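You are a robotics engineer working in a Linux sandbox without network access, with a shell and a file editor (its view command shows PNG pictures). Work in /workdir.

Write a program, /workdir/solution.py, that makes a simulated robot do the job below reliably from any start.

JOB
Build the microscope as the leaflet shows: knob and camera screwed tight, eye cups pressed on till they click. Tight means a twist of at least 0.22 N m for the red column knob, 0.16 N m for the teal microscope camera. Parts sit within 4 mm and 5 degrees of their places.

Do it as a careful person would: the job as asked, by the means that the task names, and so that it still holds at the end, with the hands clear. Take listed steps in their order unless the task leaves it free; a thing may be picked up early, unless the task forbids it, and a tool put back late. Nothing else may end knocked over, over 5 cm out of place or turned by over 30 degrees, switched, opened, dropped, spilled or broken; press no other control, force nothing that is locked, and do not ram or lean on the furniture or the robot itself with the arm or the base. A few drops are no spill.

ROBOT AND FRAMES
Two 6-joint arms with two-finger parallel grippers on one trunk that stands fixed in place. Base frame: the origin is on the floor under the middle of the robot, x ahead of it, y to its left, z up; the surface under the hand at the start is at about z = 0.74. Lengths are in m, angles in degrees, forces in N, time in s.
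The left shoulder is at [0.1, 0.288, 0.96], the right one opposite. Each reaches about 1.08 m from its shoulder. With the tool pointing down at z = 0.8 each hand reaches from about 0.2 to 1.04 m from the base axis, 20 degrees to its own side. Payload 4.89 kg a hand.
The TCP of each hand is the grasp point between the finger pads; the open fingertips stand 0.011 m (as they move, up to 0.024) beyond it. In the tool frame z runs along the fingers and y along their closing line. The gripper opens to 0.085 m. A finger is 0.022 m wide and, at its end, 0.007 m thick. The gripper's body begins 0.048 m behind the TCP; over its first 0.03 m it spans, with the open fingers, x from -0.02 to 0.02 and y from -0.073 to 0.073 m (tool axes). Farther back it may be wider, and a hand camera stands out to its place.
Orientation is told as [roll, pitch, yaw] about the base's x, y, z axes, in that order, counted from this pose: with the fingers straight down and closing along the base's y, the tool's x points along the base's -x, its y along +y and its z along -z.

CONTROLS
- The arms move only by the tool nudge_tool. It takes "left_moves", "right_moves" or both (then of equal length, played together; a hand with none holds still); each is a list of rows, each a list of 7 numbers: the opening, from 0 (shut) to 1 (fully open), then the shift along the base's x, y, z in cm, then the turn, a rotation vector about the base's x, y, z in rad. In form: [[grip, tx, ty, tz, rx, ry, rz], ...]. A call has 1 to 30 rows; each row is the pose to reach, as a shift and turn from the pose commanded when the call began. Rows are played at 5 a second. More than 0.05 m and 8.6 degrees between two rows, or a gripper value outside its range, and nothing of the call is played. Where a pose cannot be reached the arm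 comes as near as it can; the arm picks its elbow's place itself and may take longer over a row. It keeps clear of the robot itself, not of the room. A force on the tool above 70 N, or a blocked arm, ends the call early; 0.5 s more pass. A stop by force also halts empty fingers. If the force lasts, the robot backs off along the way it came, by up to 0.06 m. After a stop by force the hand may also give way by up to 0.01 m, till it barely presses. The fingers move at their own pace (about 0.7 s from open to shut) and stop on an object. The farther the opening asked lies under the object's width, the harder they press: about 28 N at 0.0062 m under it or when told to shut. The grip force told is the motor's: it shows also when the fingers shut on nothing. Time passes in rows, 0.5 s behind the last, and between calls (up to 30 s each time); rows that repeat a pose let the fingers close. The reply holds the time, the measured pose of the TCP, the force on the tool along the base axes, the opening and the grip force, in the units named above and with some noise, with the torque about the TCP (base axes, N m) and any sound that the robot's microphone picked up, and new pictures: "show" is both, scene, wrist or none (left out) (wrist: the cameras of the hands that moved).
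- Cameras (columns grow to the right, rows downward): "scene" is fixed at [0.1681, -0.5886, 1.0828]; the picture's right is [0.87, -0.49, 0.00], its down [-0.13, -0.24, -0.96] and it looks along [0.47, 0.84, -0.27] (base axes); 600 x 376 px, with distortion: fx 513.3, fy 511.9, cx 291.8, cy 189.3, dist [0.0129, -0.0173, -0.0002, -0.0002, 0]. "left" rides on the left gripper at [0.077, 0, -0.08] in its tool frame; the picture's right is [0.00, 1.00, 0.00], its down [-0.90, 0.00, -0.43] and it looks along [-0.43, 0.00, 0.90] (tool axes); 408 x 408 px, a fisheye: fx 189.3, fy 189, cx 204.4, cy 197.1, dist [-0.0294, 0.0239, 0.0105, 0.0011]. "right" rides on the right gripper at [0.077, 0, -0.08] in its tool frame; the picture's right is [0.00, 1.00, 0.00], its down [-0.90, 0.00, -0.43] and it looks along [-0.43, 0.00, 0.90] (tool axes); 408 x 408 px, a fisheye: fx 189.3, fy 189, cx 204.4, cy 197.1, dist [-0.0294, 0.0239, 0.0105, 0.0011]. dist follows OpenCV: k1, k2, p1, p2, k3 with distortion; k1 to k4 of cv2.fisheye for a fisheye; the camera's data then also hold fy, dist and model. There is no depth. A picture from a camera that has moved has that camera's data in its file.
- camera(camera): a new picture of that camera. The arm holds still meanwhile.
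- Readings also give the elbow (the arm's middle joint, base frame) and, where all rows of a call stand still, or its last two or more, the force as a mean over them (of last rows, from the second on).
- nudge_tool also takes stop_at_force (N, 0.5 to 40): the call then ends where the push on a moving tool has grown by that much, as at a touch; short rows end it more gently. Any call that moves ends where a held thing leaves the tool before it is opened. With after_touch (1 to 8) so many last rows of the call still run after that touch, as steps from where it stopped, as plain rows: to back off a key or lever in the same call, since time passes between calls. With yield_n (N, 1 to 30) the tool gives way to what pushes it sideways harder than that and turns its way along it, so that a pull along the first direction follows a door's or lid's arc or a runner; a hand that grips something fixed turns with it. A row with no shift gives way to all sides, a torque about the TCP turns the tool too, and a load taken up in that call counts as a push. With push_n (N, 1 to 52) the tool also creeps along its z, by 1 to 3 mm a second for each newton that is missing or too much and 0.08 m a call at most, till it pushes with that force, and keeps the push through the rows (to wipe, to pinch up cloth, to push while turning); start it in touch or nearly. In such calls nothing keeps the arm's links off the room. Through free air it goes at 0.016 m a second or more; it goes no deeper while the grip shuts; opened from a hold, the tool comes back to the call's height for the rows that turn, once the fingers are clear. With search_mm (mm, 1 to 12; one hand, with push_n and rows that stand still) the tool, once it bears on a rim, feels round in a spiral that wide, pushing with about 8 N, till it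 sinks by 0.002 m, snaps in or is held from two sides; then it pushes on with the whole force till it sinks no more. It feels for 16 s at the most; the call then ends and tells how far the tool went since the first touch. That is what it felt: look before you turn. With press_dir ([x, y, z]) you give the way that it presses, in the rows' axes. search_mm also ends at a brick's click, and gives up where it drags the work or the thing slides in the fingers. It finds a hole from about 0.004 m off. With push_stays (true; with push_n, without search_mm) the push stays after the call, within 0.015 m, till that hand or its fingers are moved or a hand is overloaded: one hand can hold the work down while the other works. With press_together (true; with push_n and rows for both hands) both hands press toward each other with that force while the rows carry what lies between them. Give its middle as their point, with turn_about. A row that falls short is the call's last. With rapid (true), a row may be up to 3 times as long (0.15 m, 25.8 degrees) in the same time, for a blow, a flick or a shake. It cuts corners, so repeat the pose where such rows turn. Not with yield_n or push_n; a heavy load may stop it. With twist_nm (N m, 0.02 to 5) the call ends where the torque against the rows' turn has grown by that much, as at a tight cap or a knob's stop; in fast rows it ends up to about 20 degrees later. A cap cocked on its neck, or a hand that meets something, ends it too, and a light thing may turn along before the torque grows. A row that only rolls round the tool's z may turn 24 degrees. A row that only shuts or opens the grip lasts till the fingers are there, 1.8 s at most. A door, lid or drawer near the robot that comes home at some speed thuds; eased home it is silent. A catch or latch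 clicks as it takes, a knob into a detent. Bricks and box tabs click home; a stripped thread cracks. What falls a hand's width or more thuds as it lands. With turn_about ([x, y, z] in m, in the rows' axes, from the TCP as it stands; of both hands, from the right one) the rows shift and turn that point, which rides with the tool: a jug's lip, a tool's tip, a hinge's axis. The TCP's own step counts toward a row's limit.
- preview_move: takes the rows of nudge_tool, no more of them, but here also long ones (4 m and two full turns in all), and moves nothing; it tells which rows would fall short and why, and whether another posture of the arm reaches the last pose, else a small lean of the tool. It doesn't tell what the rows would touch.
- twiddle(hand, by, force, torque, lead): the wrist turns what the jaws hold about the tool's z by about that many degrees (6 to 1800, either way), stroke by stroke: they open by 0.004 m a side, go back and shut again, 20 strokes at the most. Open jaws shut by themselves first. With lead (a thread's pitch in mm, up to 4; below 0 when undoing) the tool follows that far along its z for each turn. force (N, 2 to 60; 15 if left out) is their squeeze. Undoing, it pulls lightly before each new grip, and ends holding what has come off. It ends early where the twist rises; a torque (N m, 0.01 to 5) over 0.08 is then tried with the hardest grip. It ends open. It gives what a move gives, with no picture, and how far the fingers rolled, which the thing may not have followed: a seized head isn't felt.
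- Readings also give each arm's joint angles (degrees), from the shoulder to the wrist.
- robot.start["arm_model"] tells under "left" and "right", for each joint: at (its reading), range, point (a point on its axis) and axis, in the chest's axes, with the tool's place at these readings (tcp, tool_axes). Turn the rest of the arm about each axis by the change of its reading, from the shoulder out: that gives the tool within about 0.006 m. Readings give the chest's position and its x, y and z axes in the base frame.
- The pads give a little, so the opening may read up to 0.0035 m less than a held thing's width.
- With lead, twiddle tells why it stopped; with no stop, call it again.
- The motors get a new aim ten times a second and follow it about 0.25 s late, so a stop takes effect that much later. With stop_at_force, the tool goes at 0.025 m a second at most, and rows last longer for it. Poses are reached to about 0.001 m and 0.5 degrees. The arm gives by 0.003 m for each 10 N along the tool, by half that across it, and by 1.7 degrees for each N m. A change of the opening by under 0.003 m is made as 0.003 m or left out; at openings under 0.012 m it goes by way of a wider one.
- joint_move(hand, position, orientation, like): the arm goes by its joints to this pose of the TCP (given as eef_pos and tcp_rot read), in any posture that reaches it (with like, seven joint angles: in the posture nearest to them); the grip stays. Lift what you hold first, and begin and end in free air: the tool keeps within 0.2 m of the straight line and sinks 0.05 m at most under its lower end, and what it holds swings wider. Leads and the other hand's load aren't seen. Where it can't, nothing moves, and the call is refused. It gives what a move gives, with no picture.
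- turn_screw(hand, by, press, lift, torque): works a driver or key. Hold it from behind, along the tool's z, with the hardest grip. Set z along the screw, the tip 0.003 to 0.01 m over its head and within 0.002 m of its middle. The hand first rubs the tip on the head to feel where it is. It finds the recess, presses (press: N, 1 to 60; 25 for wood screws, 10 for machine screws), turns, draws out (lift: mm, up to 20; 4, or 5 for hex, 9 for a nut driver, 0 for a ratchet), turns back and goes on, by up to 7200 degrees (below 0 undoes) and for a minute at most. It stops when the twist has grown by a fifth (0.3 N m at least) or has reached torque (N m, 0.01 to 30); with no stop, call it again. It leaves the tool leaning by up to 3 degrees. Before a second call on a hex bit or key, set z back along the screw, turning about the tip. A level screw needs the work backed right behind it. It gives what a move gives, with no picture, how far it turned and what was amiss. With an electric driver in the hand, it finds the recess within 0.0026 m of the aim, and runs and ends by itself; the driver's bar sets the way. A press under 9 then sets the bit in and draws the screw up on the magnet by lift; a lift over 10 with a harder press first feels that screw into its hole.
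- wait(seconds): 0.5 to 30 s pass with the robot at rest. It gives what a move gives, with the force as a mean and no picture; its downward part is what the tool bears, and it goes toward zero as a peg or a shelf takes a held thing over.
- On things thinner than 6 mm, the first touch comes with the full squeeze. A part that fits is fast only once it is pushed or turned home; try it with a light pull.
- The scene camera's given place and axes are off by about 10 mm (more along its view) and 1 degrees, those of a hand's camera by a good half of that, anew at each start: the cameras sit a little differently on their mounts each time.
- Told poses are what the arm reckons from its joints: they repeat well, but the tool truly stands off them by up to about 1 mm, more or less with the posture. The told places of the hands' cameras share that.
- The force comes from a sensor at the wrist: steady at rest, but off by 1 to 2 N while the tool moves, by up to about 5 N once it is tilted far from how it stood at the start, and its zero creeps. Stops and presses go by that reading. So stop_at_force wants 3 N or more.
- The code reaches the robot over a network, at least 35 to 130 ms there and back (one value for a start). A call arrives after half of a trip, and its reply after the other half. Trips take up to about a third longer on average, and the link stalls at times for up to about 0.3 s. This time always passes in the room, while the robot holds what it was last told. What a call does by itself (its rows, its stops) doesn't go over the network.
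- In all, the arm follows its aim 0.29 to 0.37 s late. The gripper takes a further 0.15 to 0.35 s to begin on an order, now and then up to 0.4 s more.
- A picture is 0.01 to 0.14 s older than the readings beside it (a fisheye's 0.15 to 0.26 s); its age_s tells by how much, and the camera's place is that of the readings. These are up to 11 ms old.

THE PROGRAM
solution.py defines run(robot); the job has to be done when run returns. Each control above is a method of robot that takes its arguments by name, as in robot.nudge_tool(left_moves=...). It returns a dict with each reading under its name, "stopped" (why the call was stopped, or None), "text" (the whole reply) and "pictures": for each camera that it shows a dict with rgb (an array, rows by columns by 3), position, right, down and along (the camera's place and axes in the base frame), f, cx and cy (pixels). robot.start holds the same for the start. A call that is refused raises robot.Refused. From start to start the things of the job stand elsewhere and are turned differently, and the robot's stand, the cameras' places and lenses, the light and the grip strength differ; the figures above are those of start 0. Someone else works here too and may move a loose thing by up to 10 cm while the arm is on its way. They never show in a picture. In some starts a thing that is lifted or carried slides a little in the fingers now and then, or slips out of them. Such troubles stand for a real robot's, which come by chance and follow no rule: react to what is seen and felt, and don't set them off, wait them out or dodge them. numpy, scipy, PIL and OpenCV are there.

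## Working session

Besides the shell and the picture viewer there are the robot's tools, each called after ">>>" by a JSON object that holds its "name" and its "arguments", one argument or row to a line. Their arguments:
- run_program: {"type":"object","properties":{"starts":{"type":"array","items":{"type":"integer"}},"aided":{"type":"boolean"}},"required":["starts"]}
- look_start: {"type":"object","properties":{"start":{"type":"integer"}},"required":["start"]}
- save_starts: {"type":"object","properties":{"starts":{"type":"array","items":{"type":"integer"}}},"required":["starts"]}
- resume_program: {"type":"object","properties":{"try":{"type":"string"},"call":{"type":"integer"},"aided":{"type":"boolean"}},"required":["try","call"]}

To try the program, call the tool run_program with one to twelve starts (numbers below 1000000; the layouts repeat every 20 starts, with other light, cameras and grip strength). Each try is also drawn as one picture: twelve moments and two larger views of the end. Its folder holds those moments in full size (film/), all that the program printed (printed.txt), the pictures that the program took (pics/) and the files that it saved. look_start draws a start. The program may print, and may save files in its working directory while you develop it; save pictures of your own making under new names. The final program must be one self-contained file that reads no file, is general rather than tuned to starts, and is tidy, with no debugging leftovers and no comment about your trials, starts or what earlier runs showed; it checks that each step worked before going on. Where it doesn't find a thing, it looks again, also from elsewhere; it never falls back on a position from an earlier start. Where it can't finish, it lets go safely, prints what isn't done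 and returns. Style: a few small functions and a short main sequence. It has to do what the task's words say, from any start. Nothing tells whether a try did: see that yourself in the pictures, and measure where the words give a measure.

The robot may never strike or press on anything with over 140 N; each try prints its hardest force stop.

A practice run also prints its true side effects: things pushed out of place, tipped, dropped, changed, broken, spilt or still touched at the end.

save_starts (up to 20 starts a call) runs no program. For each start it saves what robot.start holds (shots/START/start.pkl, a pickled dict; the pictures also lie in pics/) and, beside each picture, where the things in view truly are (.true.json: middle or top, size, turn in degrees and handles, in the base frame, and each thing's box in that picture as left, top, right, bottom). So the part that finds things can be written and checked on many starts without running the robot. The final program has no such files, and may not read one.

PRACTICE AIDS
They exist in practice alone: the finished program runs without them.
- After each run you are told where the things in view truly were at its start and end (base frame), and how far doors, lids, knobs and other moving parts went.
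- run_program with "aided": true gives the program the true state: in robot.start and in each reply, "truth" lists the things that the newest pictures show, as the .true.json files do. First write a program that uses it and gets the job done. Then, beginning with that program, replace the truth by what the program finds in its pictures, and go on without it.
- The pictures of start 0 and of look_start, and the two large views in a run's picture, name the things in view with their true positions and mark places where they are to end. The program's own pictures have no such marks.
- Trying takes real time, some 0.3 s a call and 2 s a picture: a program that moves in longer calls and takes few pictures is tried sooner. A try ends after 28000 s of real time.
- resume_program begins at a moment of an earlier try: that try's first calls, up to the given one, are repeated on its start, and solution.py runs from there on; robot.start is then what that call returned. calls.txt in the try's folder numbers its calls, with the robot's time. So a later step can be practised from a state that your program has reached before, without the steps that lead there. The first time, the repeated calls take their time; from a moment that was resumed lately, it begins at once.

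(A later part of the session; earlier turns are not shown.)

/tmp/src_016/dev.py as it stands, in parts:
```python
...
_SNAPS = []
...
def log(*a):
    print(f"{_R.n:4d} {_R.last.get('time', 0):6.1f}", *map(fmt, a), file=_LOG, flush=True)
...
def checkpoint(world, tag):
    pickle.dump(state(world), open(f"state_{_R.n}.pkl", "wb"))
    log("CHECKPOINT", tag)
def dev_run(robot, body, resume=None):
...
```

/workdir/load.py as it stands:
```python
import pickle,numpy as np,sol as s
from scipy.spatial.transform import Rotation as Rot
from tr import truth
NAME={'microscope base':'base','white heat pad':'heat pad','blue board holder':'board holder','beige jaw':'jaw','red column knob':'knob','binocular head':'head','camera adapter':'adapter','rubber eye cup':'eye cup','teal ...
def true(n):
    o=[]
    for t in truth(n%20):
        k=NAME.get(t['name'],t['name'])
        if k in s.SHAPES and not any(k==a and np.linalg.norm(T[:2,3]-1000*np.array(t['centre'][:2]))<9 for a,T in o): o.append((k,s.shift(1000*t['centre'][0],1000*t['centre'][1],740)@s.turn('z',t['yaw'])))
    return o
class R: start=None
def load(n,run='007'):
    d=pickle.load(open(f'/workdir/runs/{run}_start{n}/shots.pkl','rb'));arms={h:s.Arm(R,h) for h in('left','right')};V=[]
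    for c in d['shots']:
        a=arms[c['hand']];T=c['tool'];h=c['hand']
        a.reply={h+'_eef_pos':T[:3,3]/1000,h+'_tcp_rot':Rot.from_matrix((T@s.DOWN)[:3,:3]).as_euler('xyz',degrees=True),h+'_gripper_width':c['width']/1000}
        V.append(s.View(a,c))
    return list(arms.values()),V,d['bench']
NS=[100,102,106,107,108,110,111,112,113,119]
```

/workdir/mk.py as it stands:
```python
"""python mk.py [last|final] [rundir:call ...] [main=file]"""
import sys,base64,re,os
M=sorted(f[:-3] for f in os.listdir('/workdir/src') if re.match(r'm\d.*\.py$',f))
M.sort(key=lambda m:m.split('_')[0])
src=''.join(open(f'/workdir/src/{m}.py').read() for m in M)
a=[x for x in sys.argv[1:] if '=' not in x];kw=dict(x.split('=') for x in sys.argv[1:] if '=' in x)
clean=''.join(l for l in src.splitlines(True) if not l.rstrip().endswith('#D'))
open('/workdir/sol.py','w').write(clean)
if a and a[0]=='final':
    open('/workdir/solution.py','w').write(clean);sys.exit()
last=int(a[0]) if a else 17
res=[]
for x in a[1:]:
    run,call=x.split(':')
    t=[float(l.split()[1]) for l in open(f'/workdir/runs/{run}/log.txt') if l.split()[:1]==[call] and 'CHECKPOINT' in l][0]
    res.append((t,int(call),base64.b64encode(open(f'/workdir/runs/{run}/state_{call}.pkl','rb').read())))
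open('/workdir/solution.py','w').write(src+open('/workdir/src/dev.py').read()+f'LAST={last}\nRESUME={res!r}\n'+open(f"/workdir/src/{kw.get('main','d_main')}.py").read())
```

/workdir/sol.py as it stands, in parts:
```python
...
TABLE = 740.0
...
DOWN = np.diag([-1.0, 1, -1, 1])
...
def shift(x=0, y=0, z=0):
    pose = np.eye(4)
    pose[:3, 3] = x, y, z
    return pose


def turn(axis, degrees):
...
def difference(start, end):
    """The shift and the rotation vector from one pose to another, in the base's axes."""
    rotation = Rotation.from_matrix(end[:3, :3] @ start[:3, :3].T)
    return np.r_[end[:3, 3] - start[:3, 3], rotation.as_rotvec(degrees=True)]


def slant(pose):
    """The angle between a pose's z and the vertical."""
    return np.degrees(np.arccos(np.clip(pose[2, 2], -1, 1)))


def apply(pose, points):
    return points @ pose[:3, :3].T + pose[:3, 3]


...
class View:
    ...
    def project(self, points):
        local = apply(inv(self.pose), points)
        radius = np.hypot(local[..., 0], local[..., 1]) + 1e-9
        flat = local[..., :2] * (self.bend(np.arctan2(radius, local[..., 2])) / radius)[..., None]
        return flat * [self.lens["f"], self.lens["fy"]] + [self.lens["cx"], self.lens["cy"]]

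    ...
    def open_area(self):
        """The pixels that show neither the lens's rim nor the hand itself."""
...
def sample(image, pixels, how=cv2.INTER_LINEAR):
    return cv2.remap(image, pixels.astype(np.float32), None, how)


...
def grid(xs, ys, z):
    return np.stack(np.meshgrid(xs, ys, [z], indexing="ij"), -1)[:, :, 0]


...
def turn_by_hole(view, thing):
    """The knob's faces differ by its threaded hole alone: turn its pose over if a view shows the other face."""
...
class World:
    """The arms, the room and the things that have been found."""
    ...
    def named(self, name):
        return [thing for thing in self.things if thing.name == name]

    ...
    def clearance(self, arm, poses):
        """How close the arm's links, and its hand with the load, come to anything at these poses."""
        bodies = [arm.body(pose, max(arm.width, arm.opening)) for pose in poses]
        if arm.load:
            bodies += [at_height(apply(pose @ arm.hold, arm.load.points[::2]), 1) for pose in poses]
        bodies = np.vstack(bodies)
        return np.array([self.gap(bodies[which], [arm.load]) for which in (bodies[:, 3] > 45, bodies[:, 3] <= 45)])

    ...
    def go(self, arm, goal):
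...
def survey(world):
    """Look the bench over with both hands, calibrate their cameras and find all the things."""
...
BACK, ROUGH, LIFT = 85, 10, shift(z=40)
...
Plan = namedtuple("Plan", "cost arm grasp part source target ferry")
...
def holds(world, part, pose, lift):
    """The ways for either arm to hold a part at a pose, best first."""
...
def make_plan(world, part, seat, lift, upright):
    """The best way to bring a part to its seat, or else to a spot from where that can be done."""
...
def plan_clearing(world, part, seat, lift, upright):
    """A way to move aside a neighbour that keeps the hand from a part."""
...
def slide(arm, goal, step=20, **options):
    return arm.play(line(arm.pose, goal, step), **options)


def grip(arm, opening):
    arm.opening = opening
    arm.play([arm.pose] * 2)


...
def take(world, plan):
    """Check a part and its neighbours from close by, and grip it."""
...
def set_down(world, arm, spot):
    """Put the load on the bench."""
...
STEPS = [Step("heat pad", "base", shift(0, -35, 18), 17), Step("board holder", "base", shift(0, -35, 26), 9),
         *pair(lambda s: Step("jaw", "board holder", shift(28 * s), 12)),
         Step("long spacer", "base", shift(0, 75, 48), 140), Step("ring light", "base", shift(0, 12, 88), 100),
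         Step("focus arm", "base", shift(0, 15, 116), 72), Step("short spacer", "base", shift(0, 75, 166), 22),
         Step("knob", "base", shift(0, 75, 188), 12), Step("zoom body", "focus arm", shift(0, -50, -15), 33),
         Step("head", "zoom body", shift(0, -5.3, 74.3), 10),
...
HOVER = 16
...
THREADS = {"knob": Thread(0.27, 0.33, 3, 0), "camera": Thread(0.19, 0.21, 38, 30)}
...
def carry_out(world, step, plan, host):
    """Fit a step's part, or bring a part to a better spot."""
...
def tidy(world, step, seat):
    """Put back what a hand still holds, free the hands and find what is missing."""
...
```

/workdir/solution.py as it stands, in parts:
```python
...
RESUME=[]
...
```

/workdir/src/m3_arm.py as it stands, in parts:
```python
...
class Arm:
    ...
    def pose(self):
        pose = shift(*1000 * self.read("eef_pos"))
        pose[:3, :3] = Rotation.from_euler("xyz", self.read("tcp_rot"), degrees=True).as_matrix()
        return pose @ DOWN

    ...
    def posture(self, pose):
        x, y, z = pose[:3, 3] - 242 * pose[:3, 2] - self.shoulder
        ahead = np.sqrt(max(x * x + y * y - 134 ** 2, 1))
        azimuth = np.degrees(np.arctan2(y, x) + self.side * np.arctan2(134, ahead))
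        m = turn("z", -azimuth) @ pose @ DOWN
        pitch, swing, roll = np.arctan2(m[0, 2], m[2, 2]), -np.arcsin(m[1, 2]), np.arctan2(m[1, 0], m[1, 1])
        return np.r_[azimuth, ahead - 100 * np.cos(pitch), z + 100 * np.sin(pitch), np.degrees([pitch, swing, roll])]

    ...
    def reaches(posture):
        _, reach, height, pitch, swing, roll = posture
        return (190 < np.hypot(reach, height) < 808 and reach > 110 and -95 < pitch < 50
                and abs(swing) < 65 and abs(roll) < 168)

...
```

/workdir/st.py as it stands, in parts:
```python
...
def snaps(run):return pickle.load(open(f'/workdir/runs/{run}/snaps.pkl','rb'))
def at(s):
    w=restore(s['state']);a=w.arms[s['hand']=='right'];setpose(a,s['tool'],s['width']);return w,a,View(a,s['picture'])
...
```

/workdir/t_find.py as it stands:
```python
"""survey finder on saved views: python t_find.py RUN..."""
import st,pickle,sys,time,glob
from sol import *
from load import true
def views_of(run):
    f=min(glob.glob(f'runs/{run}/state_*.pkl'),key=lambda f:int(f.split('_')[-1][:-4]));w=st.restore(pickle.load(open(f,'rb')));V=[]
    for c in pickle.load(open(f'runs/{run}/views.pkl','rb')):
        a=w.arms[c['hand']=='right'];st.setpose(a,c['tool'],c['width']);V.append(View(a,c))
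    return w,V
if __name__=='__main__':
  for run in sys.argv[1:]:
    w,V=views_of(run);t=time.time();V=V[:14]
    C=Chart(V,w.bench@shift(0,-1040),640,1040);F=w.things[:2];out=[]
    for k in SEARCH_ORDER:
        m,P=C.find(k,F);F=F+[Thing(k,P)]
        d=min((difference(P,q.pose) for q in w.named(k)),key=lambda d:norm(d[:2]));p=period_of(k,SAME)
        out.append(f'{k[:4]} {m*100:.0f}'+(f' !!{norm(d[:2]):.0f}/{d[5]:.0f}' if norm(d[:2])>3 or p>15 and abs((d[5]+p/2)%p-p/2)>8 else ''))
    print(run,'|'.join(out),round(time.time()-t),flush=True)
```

```bash
cd /workdir && cat > src/d_drop.py <<'E'
def truth_of(name):
    return [(e["centre"], e.get("tilt")) for e in (_SNAPS[-1]["truth"] or []) if name.split()[-1] in e["name"] and name.split()[0] in e["name"]]
def body(robot, world):
    if world is None:
        world = World(robot)
        survey(world)
        pickle.dump([dict(v.lens, hand=v.arm.name, tool=v.tool, width=v.width) for v in world.views], open("views.pkl", "wb"))
    rng = np.random.default_rng(int(world.built[0].pose[0, 3] * 7))
    seats = {"base": world.built[0].pose}
    for step in STEPS:
        seats[step.part] = seats[step.host] @ step.seat
    for name in rng.permutation(["knob", "eye cup", "eyepiece", "adapter", "camera", "jaw", "long spacer", "short spacer", "zoom body", "head", "focus arm"])[:9]:
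        step = [s for s in STEPS if s.part == name][0]
        world.confirmed, world.tried = set(), []
        checkpoint(world, "==== drop " + name)
        part = max(world.named(name), key=lambda t: t.pose[0, 3]) if name != "eye cup" else min(world.named(name), key=lambda t: abs(t.pose[0, 3] - world.bench[0, 3] - 180))
        try:
            tidy(world, step, seats[name])
            hold = holds(world, part, part.pose, LIFT)[0]
            arm = hold.arm
            take(world, Plan(0, arm, hold.grasp, part, hold.pose, None, True))
            slide(arm, LIFT @ arm.pose)
            inward = max(0, 130 - apply(inv(world.bench), arm.pose[:3, 3])[0])
            for tilt in (55, -55, 40, -40, 0):
                goal = shift(inward, 0, 35) @ arm.pose @ turn("y", tilt)
                if arm.reaches(arm.posture(goal)) and world.clearance(arm, [goal]).min() > 5:
                    break
            world.go(arm, goal)
            arm.load = None
            part.pose, part.missing = shift(*(arm.pose @ arm.hold)[:2, 3], TABLE), True
            grip(arm, 85)
            log("dropped", name, tilt)
        except (Trouble, Defeat, IndexError) as trouble:
            log("NO DROP", trouble)
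            continue
        for attempt in range(7):
            try:
                checkpoint(world, "== " + name)
                tidy(world, step, seats[name])
                log("TRUTH", truth_of(name), "belief", apply(part.pose, (part.points.max(0) + part.points.min(0)) / 2), slant(part.pose))
                plan = make_plan(world, part, seats[name], step.depth + HOVER, name in THREADS)
                plan = plan if plan.arm else plan_clearing(world, part, seats[name], step.depth + HOVER, name in THREADS)
                if not plan.arm:
                    log("NO PLAN"); break
                log("plan", plan.cost, plan.arm.name, plan.part.name, difference(DOWN, plan.grasp.tool), plan.grasp.width, "FERRY" * plan.ferry, slant(plan.source), slant(plan.target), "lean", 180 - slant(plan.source @ plan.grasp.tool), 180 - slant(plan.target @ plan.grasp.tool))
                world.tried += [(plan.arm, pose @ plan.grasp.tool) for pose in (plan.source, plan.target)]
                if plan.ferry:
                    carry_out(world, step, plan, None)
                elif slant(part.pose) < 5:
                    log("UPRIGHT"); break
                else:
                    take(world, plan)
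                    slide(plan.arm, LIFT @ plan.arm.pose)
                    set_down(world, plan.arm, plan.arm.source)
                    log("DIRECT"); break
            except Trouble as trouble:
                log("TROUBLE", trouble)
            except Defeat as trouble:
                log("DEFEAT", trouble); break
    checkpoint(world, "end")
def run(robot):
    dev_run(robot, body, RESUME)
E
python mk.py 17 main=d_drop && export OMP_NUM_THREADS=1 && sed -i 's/C=Chart(V,w.bench@shift(0,-1040),640,1040)/C=Chart(V,w.bench,w.bench[:3,3],1100)/' t_find.py && (python t_find.py 016_start116 016_start115 016_start102 016_start104 & python t_find.py 016_start105 016_start109 016_start114 016_start117; wait); python - <<'E'
from st import *
for run in ('016_start102','016_start104'):
  for s in snaps(run):
    w,a,v=at(s);k=w.named('knob')[0]
    if k in w.built or a.load is k:continue
    import sol
    P=k.pose;r=turn_by_hole(v,k)
    x,y,z=apply(inv(P),v.pose[:3,3])
    if norm([x,y,z])<380:
        px=v.project(apply(P,grid(np.arange(-9,10),np.arange(-9,10),16.5)));reds=sample(v.smooth,px)[...,0]
        print(run,s['n'],s['tag'],r,round(norm([x,y,z])),round(np.percentile(reds,3)/np.median(reds),2),sample(v.open_area.astype(np.float32),px).min())
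E
```

```text
016_start116 base 45|heat 69|focu 59|ring 60|zoom 61|head 41|boar 71|knob 80|came 54|jaw 56|jaw 48|long 54|eyep 48|eyep 39|shor 62|adap 46|eye  46|eye  35 !!186/-0 22
016_start105 base 44|heat 78|focu 61|ring 61|zoom 57|head 38|boar 67|knob 82|came 69|jaw 61|jaw 56|long 52|eyep 45|eyep 43|shor 64 !!6/-0|adap 51|eye  51|eye  46 22
016_start109 base 41|heat 88|focu 60|ring 62|zoom 60|head 41|boar 69|knob 84|came 57|jaw 62|jaw 62|long 62|eyep 49|eyep 47|shor 58|adap 56|eye  47|eye  47 20
016_start115 base 40|heat 73|focu 55|ring 53|zoom 45|head 28|boar 65|knob 81|came 42|jaw 58|jaw 52|long 53|eyep 33|eyep 33|shor 45|adap 43|eye  36|eye  35 22
016_start114 base 44|heat 87|focu 57|ring 61|zoom 61|head 40|boar 63|knob 80|came 39|jaw 62|jaw 61|long 56|eyep 49|eyep 41|shor 61|adap 52|eye  47|eye  46 21
016_start102 base 43|heat 80|focu 59|ring 65|zoom 53|head 36|boar 71|knob 74|came 58|jaw 69|jaw 56|long 57|eyep 45|eyep 39|shor 53|adap 48|eye  42|eye  40 23
016_start117 base 41|heat 77|focu 60|ring 62|zoom 47|head 45|boar 57|knob 84|came 51|jaw 55|jaw 54|long 60|eyep 46|eyep 43|shor 62|adap 47|eye  44|eye  44 21
016_start104 base 46|heat 78|focu 60|ring 62|zoom 61|head 37|boar 72|knob 83|came 55|jaw 64|jaw 62|long 60|eyep 46|eyep 41|shor 55|adap 53|eye  42|eye  41 20
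016_start102 36 pre False 259 0.05 0.0
016_start102 50 again False 324 nan 0.0
016_start102 50 again False 368 0.95 1.0
016_start102 52 pre False 258 0.14 0.0
016_start102 72 hover False 344 nan 0.0
016_start102 80 post False 332 nan 0.0
016_start102 195 pre False 199 0.98 1.0
016_start102 209 again False 302 0.86 1.0
016_start102 209 again False 302 0.88 1.0
016_start102 209 again False 312 0.89 1.0
016_start102 209 again False 301 0.87 1.0
016_start102 211 pre True 199 0.23 1.0
016_start104 37 pre False 339 0.75 0.0
016_start104 44 hover False 305 nan 0.0
016_start104 50 post False 337 nan 0.0
016_start104 58 hover False 307 nan 0.0
016_start104 64 post False 342 nan 0.0
016_start104 72 hover False 370 0.89 1.0
016_start104 103 pre False 282 0.88 1.0
016_start104 151 pre False 329 0.62 0.0
016_start104 165 pre False 212 0.96 1.0
016_start104 232 post False 212 0.9 1.0<stdin>:11: RuntimeWarning: invalid value encountered in scalar divide
```

>>> {"name": "run_program", "arguments": {
  "starts": [104,109,115,116],
  "aided": true
}}

```text
start 104: the program ran to its end; ended at 749 s after 281 calls; force stops 0; side effects: none; picture: runs/017_start104/film.png
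truly, at the start (base frame, m): microscope base middle [0.591, 0.344, 0.84], turned -94.0 degrees; white heat pad middle [0.695, 0.165, 0.744], turned -91.0 degrees; blue board holder middle [0.458, 0.546, 0.746], turned -61.0 degrees; beige jaw middle [0.466, 0.671, 0.752], turned 0.0 degrees; beige jaw middle [0.408, 0.382, 0.752], turned 111.0 degrees; long spacer middle [0.506, -0.076, 0.76], turned 16.0 degrees; ring light middle [0.796, 0.681, 0.754], turned 79.0 degrees; focus arm middle [0.632, 0.515, 0.765], turned -78.0 degrees; short spacer middle [0.383, 0.132, 0.751], turned -168.0 degrees; zoom body middle [0.589, 0.186, 0.782], turned -109.0 degrees; binocular head middle [0.81, -0.007, 0.77], turned 30.0 degrees; eyepiece middle [0.489, 0.049, 0.764], turned -19.0 degrees; eyepiece middle [0.688, -0.039, 0.764], turned 29.0 degrees; camera adapter middle [0.414, 0.231, 0.761], turned 160.0 degrees; red column knob middle [0.546, 0.008, 0.748], turned 168.0 degrees; rubber eye cup middle [0.423, 0.005, 0.747], turned 147.0 degrees
truly, at the end (base frame, m): microscope base middle [0.591, 0.344, 0.84], turned -94.0 degrees; white heat pad middle [0.695, 0.165, 0.744], turned -91.0 degrees; blue board holder middle [0.458, 0.546, 0.746], turned -61.0 degrees; beige jaw middle [0.474, 0.714, 0.752], turned 0.0 degrees; beige jaw middle [0.408, 0.382, 0.752], turned 111.0 degrees; long spacer middle [0.549, -0.074, 0.758], turned -132.0 degrees; ring light middle [0.796, 0.681, 0.754], turned 79.0 degrees; focus arm middle [0.603, 0.507, 0.765], turned -76.0 degrees; short spacer middle [0.383, 0.132, 0.751], turned -168.0 degrees; zoom body middle [0.624, 0.046, 0.773], turned -98.0 degrees; binocular head middle [0.81, 0.019, 0.77], turned 33.0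 degrees; eyepiece middle [0.489, 0.049, 0.764], turned -19.0 degrees; eyepiece middle [0.416, 0.221, 0.755], turned -104.0 degrees; camera adapter middle [0.441, 0.309, 0.755], turned 162.0 degrees; red column knob middle [0.478, 0.132, 0.748], turned -12.0 degrees; rubber eye cup middle [0.423, 0.005, 0.747], turned 147.0 degrees
calls 281 cpu 298

start 109: the program did not end by itself; ended at 689 s after 238 calls; force stops 0; side effects: none; picture: runs/017_start109/film.png
truly, at the start (base frame, m): microscope base middle [0.575, 0.242, 0.84], turned -90.0 degrees; white heat pad middle [0.499, 0.022, 0.744], turned -82.0 degrees; blue board holder middle [0.498, 0.448, 0.746], turned 2.0 degrees; beige jaw middle [0.4, 0.588, 0.752], turned -106.0 degrees; beige jaw middle [0.448, 0.514, 0.752], turned -91.0 degrees; long spacer middle [0.396, 0.1, 0.76], turned 127.0 degrees; ring light middle [0.705, 0.56, 0.754], turned -5.0 degrees; focus arm middle [0.677, 0.411, 0.765], turned -97.0 degrees; short spacer middle [0.655, 0.045, 0.751], turned 86.0 degrees; zoom body middle [0.739, 0.167, 0.782], turned 85.0 degrees; binocular head middle [0.724, -0.047, 0.77], turned -167.0 degrees; eyepiece middle [0.573, -0.174, 0.764], turned 178.0 degrees; eyepiece middle [0.458, -0.141, 0.764], turned -23.0 degrees; camera adapter middle [0.405, 0.028, 0.761], turned -72.0 degrees; red column knob middle [0.389, -0.066, 0.748], turned 33.0 degrees; rubber eye cup middle [0.57, 0.093, 0.747], turned -76.0 degrees
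truly, at the end (base frame, m): microscope base middle [0.575, 0.242, 0.84], turned -90.0 degrees; white heat pad middle [0.499, 0.022, 0.744], turned -82.0 degrees; blue board holder middle [0.498, 0.448, 0.746], turned 2.0 degrees; beige jaw middle [0.443, 0.514, 0.752], turned -91.0 degrees; long spacer middle [0.389, 0.109, 0.76], turned 103.0 degrees; ring light middle [0.705, 0.56, 0.754], turned -5.0 degrees; focus arm middle [0.677, 0.411, 0.765], turned -97.0 degrees; short spacer middle [0.655, 0.045, 0.751], turned 86.0 degrees; zoom body middle [0.715, 0.121, 0.773], turned 33.0 degrees; binocular head middle [0.725, -0.05, 0.77], turned -171.0 degrees; eyepiece middle [0.522, -0.126, 0.755], turned -135.0 degrees; eyepiece middle [0.458, -0.141, 0.764], turned -23.0 degrees; camera adapter middle [0.403, 0.037, 0.755], turned 50.0 degrees; red column knob middle [0.389, -0.066, 0.748], turned 33.0 degrees; rubber eye cup middle [0.57, 0.093, 0.747], turned -76.0 degrees; rubber eye cup middle [0.577, -0.007, 0.747], turned -75.0 degrees

start 115: the simulator could not run this start; take another

start 116: the program ran to its end; ended at 1535 s after 469 calls; force stops 0; side effects: none; picture: runs/017_start116/film.png
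truly, at the start (base frame, m): microscope base middle [0.757, 0.297, 0.84], turned -95.0 degrees; white heat pad middle [0.922, 0.1, 0.744], turned -93.0 degrees; blue board holder middle [0.647, 0.473, 0.746], turned -22.0 degrees; beige jaw middle [0.741, 0.666, 0.752], turned -54.0 degrees; beige jaw middle [0.615, 0.613, 0.752], turned -92.0 degrees; long spacer middle [0.936, 0.286, 0.76], turned -95.0 degrees; ring light middle [0.778, 0.592, 0.754], turned -87.0 degrees; focus arm middle [0.83, 0.46, 0.765], turned -101.0 degrees; short spacer middle [0.799, -0.07, 0.751], turned -21.0 degrees; zoom body middle [0.761, 0.133, 0.782], turned 124.0 degrees; binocular head middle [0.913, -0.064, 0.77], turned -155.0 degrees; eyepiece middle [0.858, 0.081, 0.764], turned 32.0 degrees; eyepiece middle [0.63, 0.055, 0.764], turned -20.0 degrees; camera adapter middle [0.643, 0.148, 0.761], turned 72.0 degrees; red column knob middle [0.58, 0.112, 0.748], turned 161.0 degrees; rubber eye cup middle [0.556, -0.023, 0.747], turned -126.0 degrees
truly, at the end (base frame, m): microscope base middle [0.757, 0.297, 0.84], turned -95.0 degrees; white heat pad middle [0.922, 0.1, 0.744], turned -93.0 degrees; blue board holder middle [0.648, 0.501, 0.746], turned -45.0 degrees; beige jaw middle [0.617, 0.407, 0.753], turned -135.0 degrees; beige jaw middle [0.615, 0.613, 0.752], turned -92.0 degrees; long spacer middle [0.894, 0.279, 0.758], turned -173.0 degrees; ring light middle [0.778, 0.592, 0.754], turned -87.0 degrees; focus arm middle [0.83, 0.46, 0.765], turned -100.0 degrees; short spacer middle [0.816, -0.017, 0.751], turned 27.0 degrees; zoom body middle [0.708, 0.11, 0.782], turned -135.0 degrees; binocular head middle [0.913, -0.064, 0.77], turned -155.0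 degrees; eyepiece middle [0.618, 0.199, 0.764], turned -109.0 degrees; eyepiece middle [0.63, 0.055, 0.764], turned -20.0 degrees; camera adapter middle [0.604, 0.135, 0.759], turned 67.0 degrees; red column knob middle [0.576, 0.11, 0.748], turned 163.0 degrees; rubber eye cup middle [0.556, -0.023, 0.747], turned -126.0 degrees
calls 469 cpu 495
```

```bash
cd /workdir; free -m; cat /sys/fs/cgroup/memory.max /sys/fs/cgroup/memory.events 2>/dev/null; ls runs/017_start109 runs/017_start115 2>&1 | tr '\n' ' '; cat runs/017_start109/printed.txt | tail -5; tail -5 runs/017_start109/calls.txt; tail -5 runs/017_start109/log.txt | cut -c1-200; df -h /workdir /tmp | cat
```

```text
               total        used        free      shared  buff/cache   available
Mem:            3984         357        3544          13         304        3626
Swap:              0           0           0
runs/017_start109: calls.txt film film.png log.txt pics printed.txt solution.py state_105.pkl state_113.pkl state_184.pkl state_192.pkl state_35.pkl state_43.pkl state_74.pkl state_88.pkl state_96.pkl views.pkl  runs/017_start115: log.txt pics printed.txt solution.py state_113.pkl state_121.pkl state_143.pkl state_151.pkl state_160.pkl state_168.pkl state_177.pkl state_185.pkl state_194.pkl state_202.pkl state_239.pkl state_247.pkl state_309.pkl state_317.pkl state_35.pkl state_43.pkl state_52.pkl state_60.pkl state_91.pkl views.pkl 234 679.5 s nudge_tool
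235 679.6 s camera
236 686.4 s nudge_tool
237 688.8 s nudge_tool
238 688.9 s camera
 201  590.3 MISSING long spacer 0.14
 201  590.3 MISSING eyepiece 0.01
 210  614.3 again long spacer [0.69 0.38 0.28] [389.18 109.41 740.00] 0.00 [-7.18 8.88 0.00 0.00 0.00 -23.01]
 219  637.5 again eyepiece [0.13 0.04 0.10] [687.15 -47.36 740.00] 0.00 [86.40 154.34 0.00 0.00 0.00 -0.00]
 228  660.2 again eyepiece [0.14 0.25 0.18] [761.30 -47.68 754.90] 89.39 [160.55 154.02 14.90 -80.31 46.52 46.77]
Filesystem      Size  Used Avail Use% Mounted on
/dev/vda        252G  3.1G   79G   4% /
/dev/vda        252G  3.1G   79G   4% /
```

```bash
cd /workdir && cat > sh.sh <<'E'
grep -v "found\|rival\|adjust\|CHECKPOINT == \|hole" runs/$1/log.txt | sed 's/-0\.00/0/g; s/0\.00/0/g; s/\.00//g' | cut -c1-${2:-170}
E
bash sh.sh 017_start104 | grep -v "before grasp 0\.[6-9]\|gripped None\|HEARD\|dropped"
```

```text
  35   97.5 CHECKPOINT ==== drop focus arm
  52  142.8 again focus arm [0.57 0.26 0.11 0.13 0.13] [603.30 507.15 740] 0 [-11.50 -4.82 0 0 0 -76.05]
  52  142.8 TRUTH [([0.603, 0.507, 0.765], 0)] belief [603.30 507.15 765] 0
  52  142.8 plan 0.01 left focus arm [0 56 48.08 0 0 90] 44  0 0 lean 0 0
  52  142.8 UPRIGHT
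  52  142.8 CHECKPOINT ==== drop eye cup
  69  187.9 again eye cup [0.41 0.17] [541.74 196.98 740] 0 [12.79 -2.36 0 0 0 0.01]
  69  187.9 TRUTH [([0.423, 05, 0.747], 0)] belief [541.74 196.98 747.40] 0
  69  187.9 plan 1.44 left eye cup [-3.01 0 28.91 0 -10 0] 33.80  0 30 lean 10 38.95
  69  187.9 UPRIGHT
  69  187.9 CHECKPOINT ==== drop adapter
  76  205.4 NO DROP the hand did not get hold of the adapter
  76  205.4 CHECKPOINT ==== drop knob
  85  224.3 again adapter [0.15 0.56 0.25] [448.09 329.27 754.65] 90.07 [33.65 98.34 14.65 70.11 85.35 -103.25]
 102  265.7 again knob [0.81 0.38] [617.86 -19.35 740] 0 [54.32 -16.19 0 0 0 -0.01]
 102  265.7 TRUTH [([0.618, -0.019, 0.748], 180)] belief [617.86 -19.35 748.25] 180
 102  265.7 plan 115.60 left knob [16.53 0 -7.53 0 135 0] 33.60 FERRY 180 90 lean 45 46.14
 110  296.6 hold 0.80 62.60 [-0.34 -0.16] loose 0.90 69.48 [0.62 -0.14 -1.33 0.02 -0.69 0.03] 33.70 
 112  301.0 lowered [0.36 0.19 -1.89 -0.05 0.02 0.14] [-0.20 1.50 0.80 -0.20 -0.03 -0.10]
 115  304.4 set down 0.97 False [-2.35 -0.25 0 0 0 -0.28]
 115  304.4 TRUTH [([0.592, 0.013, 0.757], 90)] belief [591.69 11.82 756.72] 90
 115  304.4 plan 7.83 left knob [-13.31 0 26.45 0 -50 0] 33.60 FERRY 90 0 lean 40.13 50
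 124  330.3 hold 0.58 45.46 [0.22 -0.24] loose 0.85 68.78 [1.24 -0.02 -3.06 -0.19 2.60 0.24] 33.20 SLID
 126  335.0 lowered [0.07 -0.21 -0.08 0.03 -0.30 0.10] [-0.80 0.50 -0.70 -0.05 -0.10 -0.10]
 129  338.3 set down 0.86 False [3.32 -0.23 0 0 0 0]
 129  338.3 TRUTH [([0.478, 0.132, 0.748], 0)] belief [477.32 131.77 748.25] 0
 129  338.3 plan 0 left knob [0 0 26.38 0 0 0] 33.60  0 0 lean 0 0
 129  338.3 UPRIGHT
 129  338.3 CHECKPOINT ==== drop zoom body
 146  379.3 again zoom body [0.10 0.13 0.18 0.18 0.11 0.12 0.16 0.62] [583.33 179.31 810.32] 133.21 [-23.89 -61.90 70.32 116.86 84.72 -50.42]
 146  379.3 MISSING camera 0.15
 155  408.8 again camera [0.25 0.14 0.47 0.35] [533.21 80.48 758.67] 89.58 [-27.93 -17.73 18.67 63.09 86.97 -98.49]
 155  408.8 TRUTH [([0.574, 0.15, 0.781], 134)] belief [573.91 150.14 781.53] 133.21
 155  408.8 plan 111.97 left zoom body [-12.47 0 52.66 0 -105 0] 56 FERRY 133.21 68.64 lean 28.21 36.53
 163  442.8 hold 0.58 234.45 [-0.36 0.64] loose 0.57 229.53 [-0.47 0.59 0.56 0.27 0.28 0.20] 55.90 
 165  447.4 lowered [-0.19 0.14 1.20 -0.17 -0.17 0.04] [1.10 -1.60 -3.10 0.26 0.12 -0.09]
 168  450.5 set down 0.77 False [-0.24 -0.83 0 0 0 0.90]
 168  450.5 TRUTH [([0.624, 0.046, 0.773], 68)] belief [624.05 44.91 772.22] 68.64
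 168  450.5 plan 4.70 left zoom body [-8.94 0 72.33 0 -40 0] 56  68.64 0 lean 28.78 40
 176  467.5 hold 0.53 234.96 [-0.02 0.54] loose 0.69 303.78 [-0.34 0.82 0.60 0.96 1.69 0.23] 55.90 
 178  472.3 lowered [0.65 0.46 0.36 0.10 -0.09 -0.05] [-0.20 1.50 -2.30 -0.31 -0.07 -0.02]
 181  475.7 set down 0.78 False [0.42 -0.18 0 0 0 0.08]
 181  475.7 DIRECT
 181  475.7 CHECKPOINT ==== drop jaw
 199  519.6 again jaw [0.70 0.34 0.61 0.25] [474.10 713.55 740] 0 [-0.31 11.58 0 0 0 -0.06]
 199  519.6 TRUTH [([0.474, 0.714, 0.752], 0), ([0.408, 0.382, 0.752], 0)] belief [474.10 713.55 752.40] 0
 199  519.6 plan 1.10 left jaw [0 -3.20 39.98 7.85 -7.85 89.75] 16  0 0 lean 10 10
 199  519.6 UPRIGHT
 199  519.6 CHECKPOINT ==== drop eyepiece
 202  531.0 before grasp 0.49 [-0.60 0.32 0 0 0 0]
 217  564.6 again eyepiece [0.38 0.12 0.42] [668.93 -16.33 788.10] 178.85 [-45.55 48.73 48.10 0.03 -178.85 -0.10]
 217  564.6 TRUTH [([0.489, 0.049, 0.764], 0), ([0.669, -0.016, 0.764], 180)] belief [668.44 -16.30 763.80] 178.85
 217  564.6 plan 119.41 right eyepiece [11.85 0 8.47 0 150 0] 30 FERRY 178.85 90 lean 31.13 60
 228  606.6 hold 0.37 70.94 [-0.82 -0.03] loose 0.45 84.46 [-2.64 0.28 1.94 -0.04 8.83 -0.04] 29.60 
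 230  611.4 lowered [0.21 0.36 -2.22 0.01 -0.03 0.11] [0.90 1.30 -1.10 -0.05 0.20 0.09]
 233  614.7 set down 0.57 False [0.94 -0.23 0 0 0 0.12]
 233  614.7 TRUTH [([0.489, 0.049, 0.764], 0), ([0.416, 0.221, 0.755], 90)] belief [416.87 221.20 754.82] 90
 233  614.7 plan 6.47 right eyepiece [-11.38 0 48.23 0 -40 0] 30  90 30 lean 50 64.14
 233  614.7 TROUBLE the right arm has no free way
 233  614.7 TRUTH [([0.489, 0.049, 0.764], 0), ([0.416, 0.221, 0.755], 90)] belief [416.87 221.20 754.82] 90
 233  614.7 plan 6.47 right eyepiece [-11.38 0 48.23 0 -40 0] 30  90 30 lean 50 64.14
 233  614.7 TROUBLE the right arm has no free way
 233  614.7 TRUTH [([0.489, 0.049, 0.764], 0), ([0.416, 0.221, 0.755], 90)] belief [416.87 221.20 754.82] 90
 233  614.7 plan 6.71 right eyepiece [11.38 0 48.23 0 40 0] 30  90 30 lean 50 27.04
 233  614.7 TROUBLE the right arm has no free way
 233  614.7 TRUTH [([0.489, 0.049, 0.764], 0), ([0.416, 0.221, 0.755], 90)] belief [416.87 221.20 754.82] 90
 233  614.7 plan 6.71 right eyepiece [11.38 0 48.23 0 40 0] 30  90 30 lean 50 27.04
 233  614.7 TROUBLE the right arm has no free way
 233  614.7 TRUTH [([0.489, 0.049, 0.764], 0), ([0.416, 0.221, 0.755], 90)] belief [416.87 221.20 754.82] 90
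 233  614.7 plan 7.48 right eyepiece [-11.38 0 48.23 0 -40 0] 30  90 30 lean 50 67.35
 233  614.7 TROUBLE the right arm has no free way
 233  614.7 TRUTH [([0.489, 0.049, 0.764], 0), ([0.416, 0.221, 0.755], 90)] belief [416.87 221.20 754.82] 90
 233  614.7 plan 7.84 right eyepiece [11.38 0 48.23 0 40 0] 30  90 30 lean 50 34.50
 233  614.7 TROUBLE the right arm has no free way
 233  614.7 CHECKPOINT ==== drop head
 251  678.0 again head [0.40 0.10 0.07 0.12 0.10 0.11 0.13 0.12 0.09] [809.18 19.86 740] 0 [-0.35 26.80 0 0 0 32.58]
 251  678.0 TRUTH [([0.81, 0.019, 0.77], 0)] belief [809.67 19.09 769.92] 0
 251  678.0 plan 0.88 left head [0 22 26.92 0 0 90] 56  0 0 lean 0 0
 251  678.0 UPRIGHT
 251  678.0 CHECKPOINT ==== drop long spacer
 268  721.0 again long spacer [0.21 0.55 0.32] [547.03 -54.13 758.09] 90.96 [31.72 56.84 18.09 65.93 72.52 -64.85]
 268  721.0 TRUTH [([0.549, -0.074, 0.758], 90)] belief [548.92 -74.03 757.76] 90.96
 268  721.0 plan 7.31 right long spacer [-11.01 0 44.79 0 -40 0] 36  90.96 0 lean 50.96 40
 276  739.4 hold 0.84 129.05 [-0.42 0.49] loose 0.86 130 [-4.61 1.13 6.13 0.65 8.77 -0.69] 36 
 278  744.7 lowered [0.35 0.19 -0.43 0.01 -0.12 -0.16] [1.70 0.90 1 -0.21 0.15 0.20]
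 281  748.5 set down 0.79 False [0.24 0.12 0 0 0 0.01]
 281  748.5 DIRECT
 281  748.5 CHECKPOINT end
```

```bash
cd /workdir && dmesg 2>/dev/null | grep -i "oom\|killed" | tail -5 | cut -c1-220; bash sh.sh 017_start109 | grep -v "before grasp 0\.[6-9]\|gripped None\|HEARD\|dropped\|lowered" | cut -c1-150; echo; bash sh.sh 017_start115 | grep -v "before grasp 0\.[6-9]\|gripped None\|HEARD\|dropped\|lowered"| cut -c1-150
```

```text
  35   99.4 CHECKPOINT ==== drop zoom body
  52  147.1 again zoom body [0.12 0.11 0.14 0.12 0.16 0.14 0.12 0.18] [747.47 64.91 810.74] 134.52 [2.42 -159.36 70.74 143.78 51.66 -59.76]
  61  177.5 again zoom body [0.13 0.15 0.15 0.18 0.51 0.20 0.12 0.18] [743.17 -7.63 774.75] 88.64 [-1.89 -231.90 34.75 -90.72 32.01 68.43]
  61  177.5 TRUTH [([0.726, 0.031, 0.776], 88)] belief [725.68 30.60 775.74] 88.64
  61  177.5 plan 116.16 left zoom body [12.47 0 59.34 0 75 0] 56 FERRY 88.64 68.64 lean 29.56 7.21
  69  223.4 hold 0.72 222.45 [-0.68 0.72] loose 0.78 242.26 [-0.01 0.67 -0.46 0.19 0.90 0.05] 56 
  74  232.0 set down 0.84 False [0.29 1.50 0 0 0 -0.03]
  74  232.0 TRUTH [([0.716, 0.121, 0.773], 68)] belief [715.93 120.64 772.22] 68.64
  74  232.0 plan 3.66 left zoom body [-6.96 0 72.75 0 -30 0] 56  68.64 0 lean 38.72 30
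  83  253.4 hold 0.63 247.29 [-0.11 0.03] loose 0.67 260.46 [0.12 0.15 -0.33 0.63 -0.22 0.01] 56 
  88  261.9 set down 0.74 False [-1.65 0.47 0 0 0 0.07]
  88  261.9 DIRECT
  88  261.9 CHECKPOINT ==== drop jaw
 105  302.0 again jaw [0.63 0.30 0.48 0.21] [443.42 513.93 740] 0 [-9.44 -0.11 0 0 0 88.74]
 105  302.0 TRUTH [([0.4, 0.588, 0.752], 0), ([0.443, 0.514, 0.752], 0)] belief [443.42 513.93 752.40] 0
 105  302.0 plan 0.05 left jaw [0 0 38.45 0 0 90] 16  0 0 lean 0 0
 105  302.0 UPRIGHT
 105  302.0 CHECKPOINT ==== drop eyepiece
 107  312.3 before grasp 0.52 [0.38 0.57 0 0 0 0]
 122  347.8 again eyepiece [0.12 0.17 0.17] [506.15 -108.93 754.74] 89.56 [-94.61 92.77 14.74 14.23 94.27 -59.96]
 131  371.1 again eyepiece [0.14 0.13 0.10] [689.46 76 740] 0 [88.70 277.70 0 0 0 0]
 140  398.4 again eyepiece [0.11 0.13 0.31] [746.53 132.20 788.54] 179.56 [145.78 333.90 48.54 0.01 179.57 -0.16]
 149  426.2 again eyepiece [0.15 0.12 0.22] [756.14 -26.14 788.71] 177.47 [155.39 175.56 48.71 0.24 -177.68 1.59]
 175  493.4 again eyepiece [0.14 0.13 0.21] [756.03 -30.75 788.38] 175.71 [155.27 170.95 48.38 0.09 175.72 0.47]
 184  532.8 again eyepiece [0.12 0.13 0.23] [755.30 -31.85 788.48] 174.67 [154.55 169.85 48.48 0.32 174.94 2.66]
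 184  532.8 CHECKPOINT ==== drop adapter
 201  590.3 again adapter [0.20 0.48 0.32] [504.28 -108.17 754.79] 89.83 [-6.04 -116.82 14.79 -0.11 97.77 -69.27]
 201  590.3 MISSING long spacer 0.14
 201  590.3 MISSING eyepiece 0.01
 210  614.3 again long spacer [0.69 0.38 0.28] [389.18 109.41 740] 0 [-7.18 8.88 0 0 0 -23.01]
 219  637.5 again eyepiece [0.13 0.04 0.10] [687.15 -47.36 740] 0 [86.40 154.34 0 0 0 0]
 228  660.2 again eyepiece [0.14 0.25 0.18] [761.30 -47.68 754.90] 89.39 [160.55 154.02 14.90 -80.31 46.52 46.77]

  35   99.4 CHECKPOINT ==== drop knob
  52  146.9 again knob [0.86 0.25] [806.71 10.27 740] 0 [7.74 -5.47 0 0 0 0.01]
  52  146.9 TRUTH [([0.807, 0.011, 0.748], 0)] belief [806.71 10.27 748.25] 0
  52  146.9 plan 0 left knob [0 0 26.38 0 0 0] 33.60  0 0 lean 0 0
  52  146.9 UPRIGHT
  52  146.9 CHECKPOINT ==== drop camera
  54  153.9 before grasp 0.44 [0.31 -0.41 0 0 0 -3.15]
  69  188.3 again camera [0.26 0.32 0.23 0.13] [634.46 105.66 777.80] 179.15 [-76.79 1.37 37.80 120.78 -132.64 -0.94]
  78  211.0 again camera [0.26 0.33 0.24 0.15] [633.98 105.47 776.96] 179.65 [-77.27 1.17 36.96 -120.57 133.19 0.01]
  78  211.0 TRUTH [([0.511, 0.378, 0.761], 0)] belief [634.06 105.55 757.96] 179.65
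  78  211.0 plan 115.17 left camera [16.20 0 12.80 0 135 0] 37.80 FERRY 179.65 90 lean 45.23 45
  86  243.9 hold 0.54 60.52 [-0.97 -0.46] loose 0.58 107.75 [1.26 0.10 -1.93 0.26 -9.83 -0.39] 38.10 SLID
  91  251.7 set down 0.25 True [0.60 -0.09 0 0 0 -1.33]
 100  274.6 again camera [0.26 0.14 0.51 0.27] [735.61 100.01 758.20] 88.74 [3.25 4.38 -0.55 -128.54 -123.51 -1.96]
 100  274.6 TRUTH [([0.511, 0.378, 0.761], 0)] belief [749.27 113.22 758.62] 88.74
 100  274.6 plan 7.94 left camera [-12.96 0 46.16 0 -50 0] 37.80 FERRY 88.74 0 lean 38.77 50
 108  296.9 hold 0.58 60.69 [-0.24 -0.23] loose 0.75 98.27 [1.77 0.07 -3.45 0.08 -2.94 0.06] 38.10 SLID
 113  304.8 set down 0.74 False [1.16 -0.11 0 0 0 -0.78]
 113  304.8 TRUTH [([0.511, 0.378, 0.761], 0)] belief [747.16 109.89 759] 0
 113  304.8 plan 0.05 left camera [0 0 45.92 0 0 0] 37.80  0 0 lean 0 0
 113  304.8 UPRIGHT
 113  304.8 CHECKPOINT ==== drop adapter
 130  344.1 again adapter [0.12 0.31 0.26] [672.37 444.73 754.89] 92.68 [8.93 56.71 14.89 64.71 100.34 -111.39]
 130  344.1 TRUTH [([0.666, 0.423, 0.754], 90)] belief [664.77 424.59 753.88] 92.68
 130  344.1 plan 6.07 left adapter [-13.55 0 46.65 0 -50 0] 30.30  92.68 0 lean 42.68 50
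 132  352.7 before grasp 0.37 [2.34 -1.01 0 0 0 -5.96]
 138  364.1 hold 0.55 101.61 [-0.13 0.27] loose 0.70 153.51 [-0.92 1.18 1.27 -0.42 -1.87 0.05] 29.10 SLID
 143  372.5 set down 0.44 False [0.19 1.05 0 0 0 -1.52]
 143  372.5 DIRECT
 143  372.5 CHECKPOINT ==== drop short spacer
 160  413.4 again short spacer [0.66 0.29 0.16] [675.27 80.14 740] 0 [-40.55 46 0 0 0 67.03]
 160  413.4 TRUTH [([0.675, 0.08, 0.751], 180)] belief [675.27 80.14 751] 0
 160  413.4 plan 0.93 left short spacer [0 0 28.12 0 0 0] 36  0 0 lean 0 0
 160  413.4 UPRIGHT
 160  413.4 CHECKPOINT ==== drop eyepiece
 162  420.6 before grasp 0.39 [-0.21 0.28 0 0 0 0]
 177  452.4 again eyepiece [0.40 0.10 0.26] [891.35 291.97 740] 0 [0.22 0.07 0 0 0 0]
 177  452.4 TRUTH [([0.892, 0.292, 0.764], 0), ([0.74, -0.138, 0.764], 0)] belief [891.35 291.97 764.30] 0
 177  452.4 plan 0.04 left eyepiece [0 0 46.71 0 0 0] 30  0 30 lean 0 30
 177  452.4 UPRIGHT
 177  452.4 CHECKPOINT ==== drop eye cup
 194  493.8 again eye cup [0.51 0.14] [658.20 1.31 740] 0 [12.68 -7.57 0 0 0 0.01]
 194  493.8 TRUTH [([0.659, 01, 0.747], 0), ([0.589, 0.115, 0.747], 0)] belief [658.20 1.31 747.40] 0
 194  493.8 plan 0 left eye cup [0 0 27.36 0 0 0] 33.80  0 30 lean 0 30
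 194  493.8 UPRIGHT
 194  493.8 CHECKPOINT ==== drop head
 196  503.4 before grasp 0.59 [0.38 2.50 0 0 0 -0.72]
 211  539.1 again head [0.26 0.08 0.08 0.08 0.08 0.09 0.11 0.11 0.09] [941.71 -39.68 740] 0 [9.79 5.87 0 0 0 -54.37]
 221  575.0 again head [0.31 0.08 0.07 0.10 0.08 0.08 0.09 0.10 0.10] [941.74 -39.68 740] 0 [9.81 5.87 0 0 0 -54.35]
 230  617.0 again head [0.36 0.09 0.08 0.10 0.09 0.09 0.11 0.11 0.11] [941.98 -39.36 740] 0 [10.06 6.19 0 0 0 -54.21]
 230  617.0 MISSING eyepiece 0.15
 239  658.5 again eyepiece [0.49 0.07 0.34] [739.70 -138.28 740] 0 [-0.23 -0.84 0 0 0 0]
 239  658.5 TRUTH [([0.941, -0.04, 0.77], 0)] belief [941.24 -39.90 769.92] 0
 239  658.5 plan 6.26 left head [-7.67 18.87 58.03 7.85 -29.31 29.31] 30  0 0 lean 30 30
 239  658.5 UPRIGHT
 239  658.5 CHECKPOINT ==== drop zoom body
 256  703.6 again zoom body [0.08 0.06 0.06 0.07 0.07 0.07 0.06 0.06] [792.40 402.32 740] 0 [120.21 177.08 0 0 0 85.71]
 265  737.1 again zoom body [0.09 0.07 0.10 0.10 0.08 0.08 0.05 0.20] [952.93 -14.15 810.96] 136.10 [280.74 -239.39 70.96 -165.97 -3.70 66.88]
 274  778.6 again zoom body [0.09 0.06 0.08 0.07 0.09 0.08 0.06 0.10] [908.17 -37.49 810.85] 135.22 [235.98 -262.74 70.85 -71.75 118.66 28.95]
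 283  822.2 again zoom body [0.08 0.06 0.06 0.07 0.08 0.07 0.04 0.08] [746.44 -129.72 811.06] 132.87 [74.25 -354.97 71.06 137.25 59.55 -59.43]
 309  919.0 again zoom body [0.08 0.07 0.08 0.06 0.07 0.06 0.04 0.05] [884.89 289.62 756.98] 69.83 [212.70 64.37 16.98 2.05 69.81 -3.06]
 309  919.0 CHECKPOINT ==== drop long spacer
 326  992.5 again long spacer [0.16 0.50 0.23] [526.37 267.30 757.57] 89.84 [-132.58 -78.66 17.57 -79.43 61.68 79.22]
 326  992.5 MISSING zoom body 0.02
 335 1018.8 again zoom body [0.08 0.05 0.07 0.07 0.07 0.07 0.06 0.06] [803.46 403.13 740] 0 [131.27 177.89 0 0 0 11.75]
 344 1052.9 again zoom body [0.10 0.06 0.09 0.09 0.08 0.08 0.05 0.21] [952.12 -13.34 811.01] 134.98 [279.93 -238.59 71.01 -165.70 -2.21 68.67]
 353 1096.6 again zoom body [0.09 0.06 0.08 0.07 0.08 0.07 0.06 0.07] [936.79 206.03 740] 0 [264.60 -19.22 0 0 0 24.30]
```

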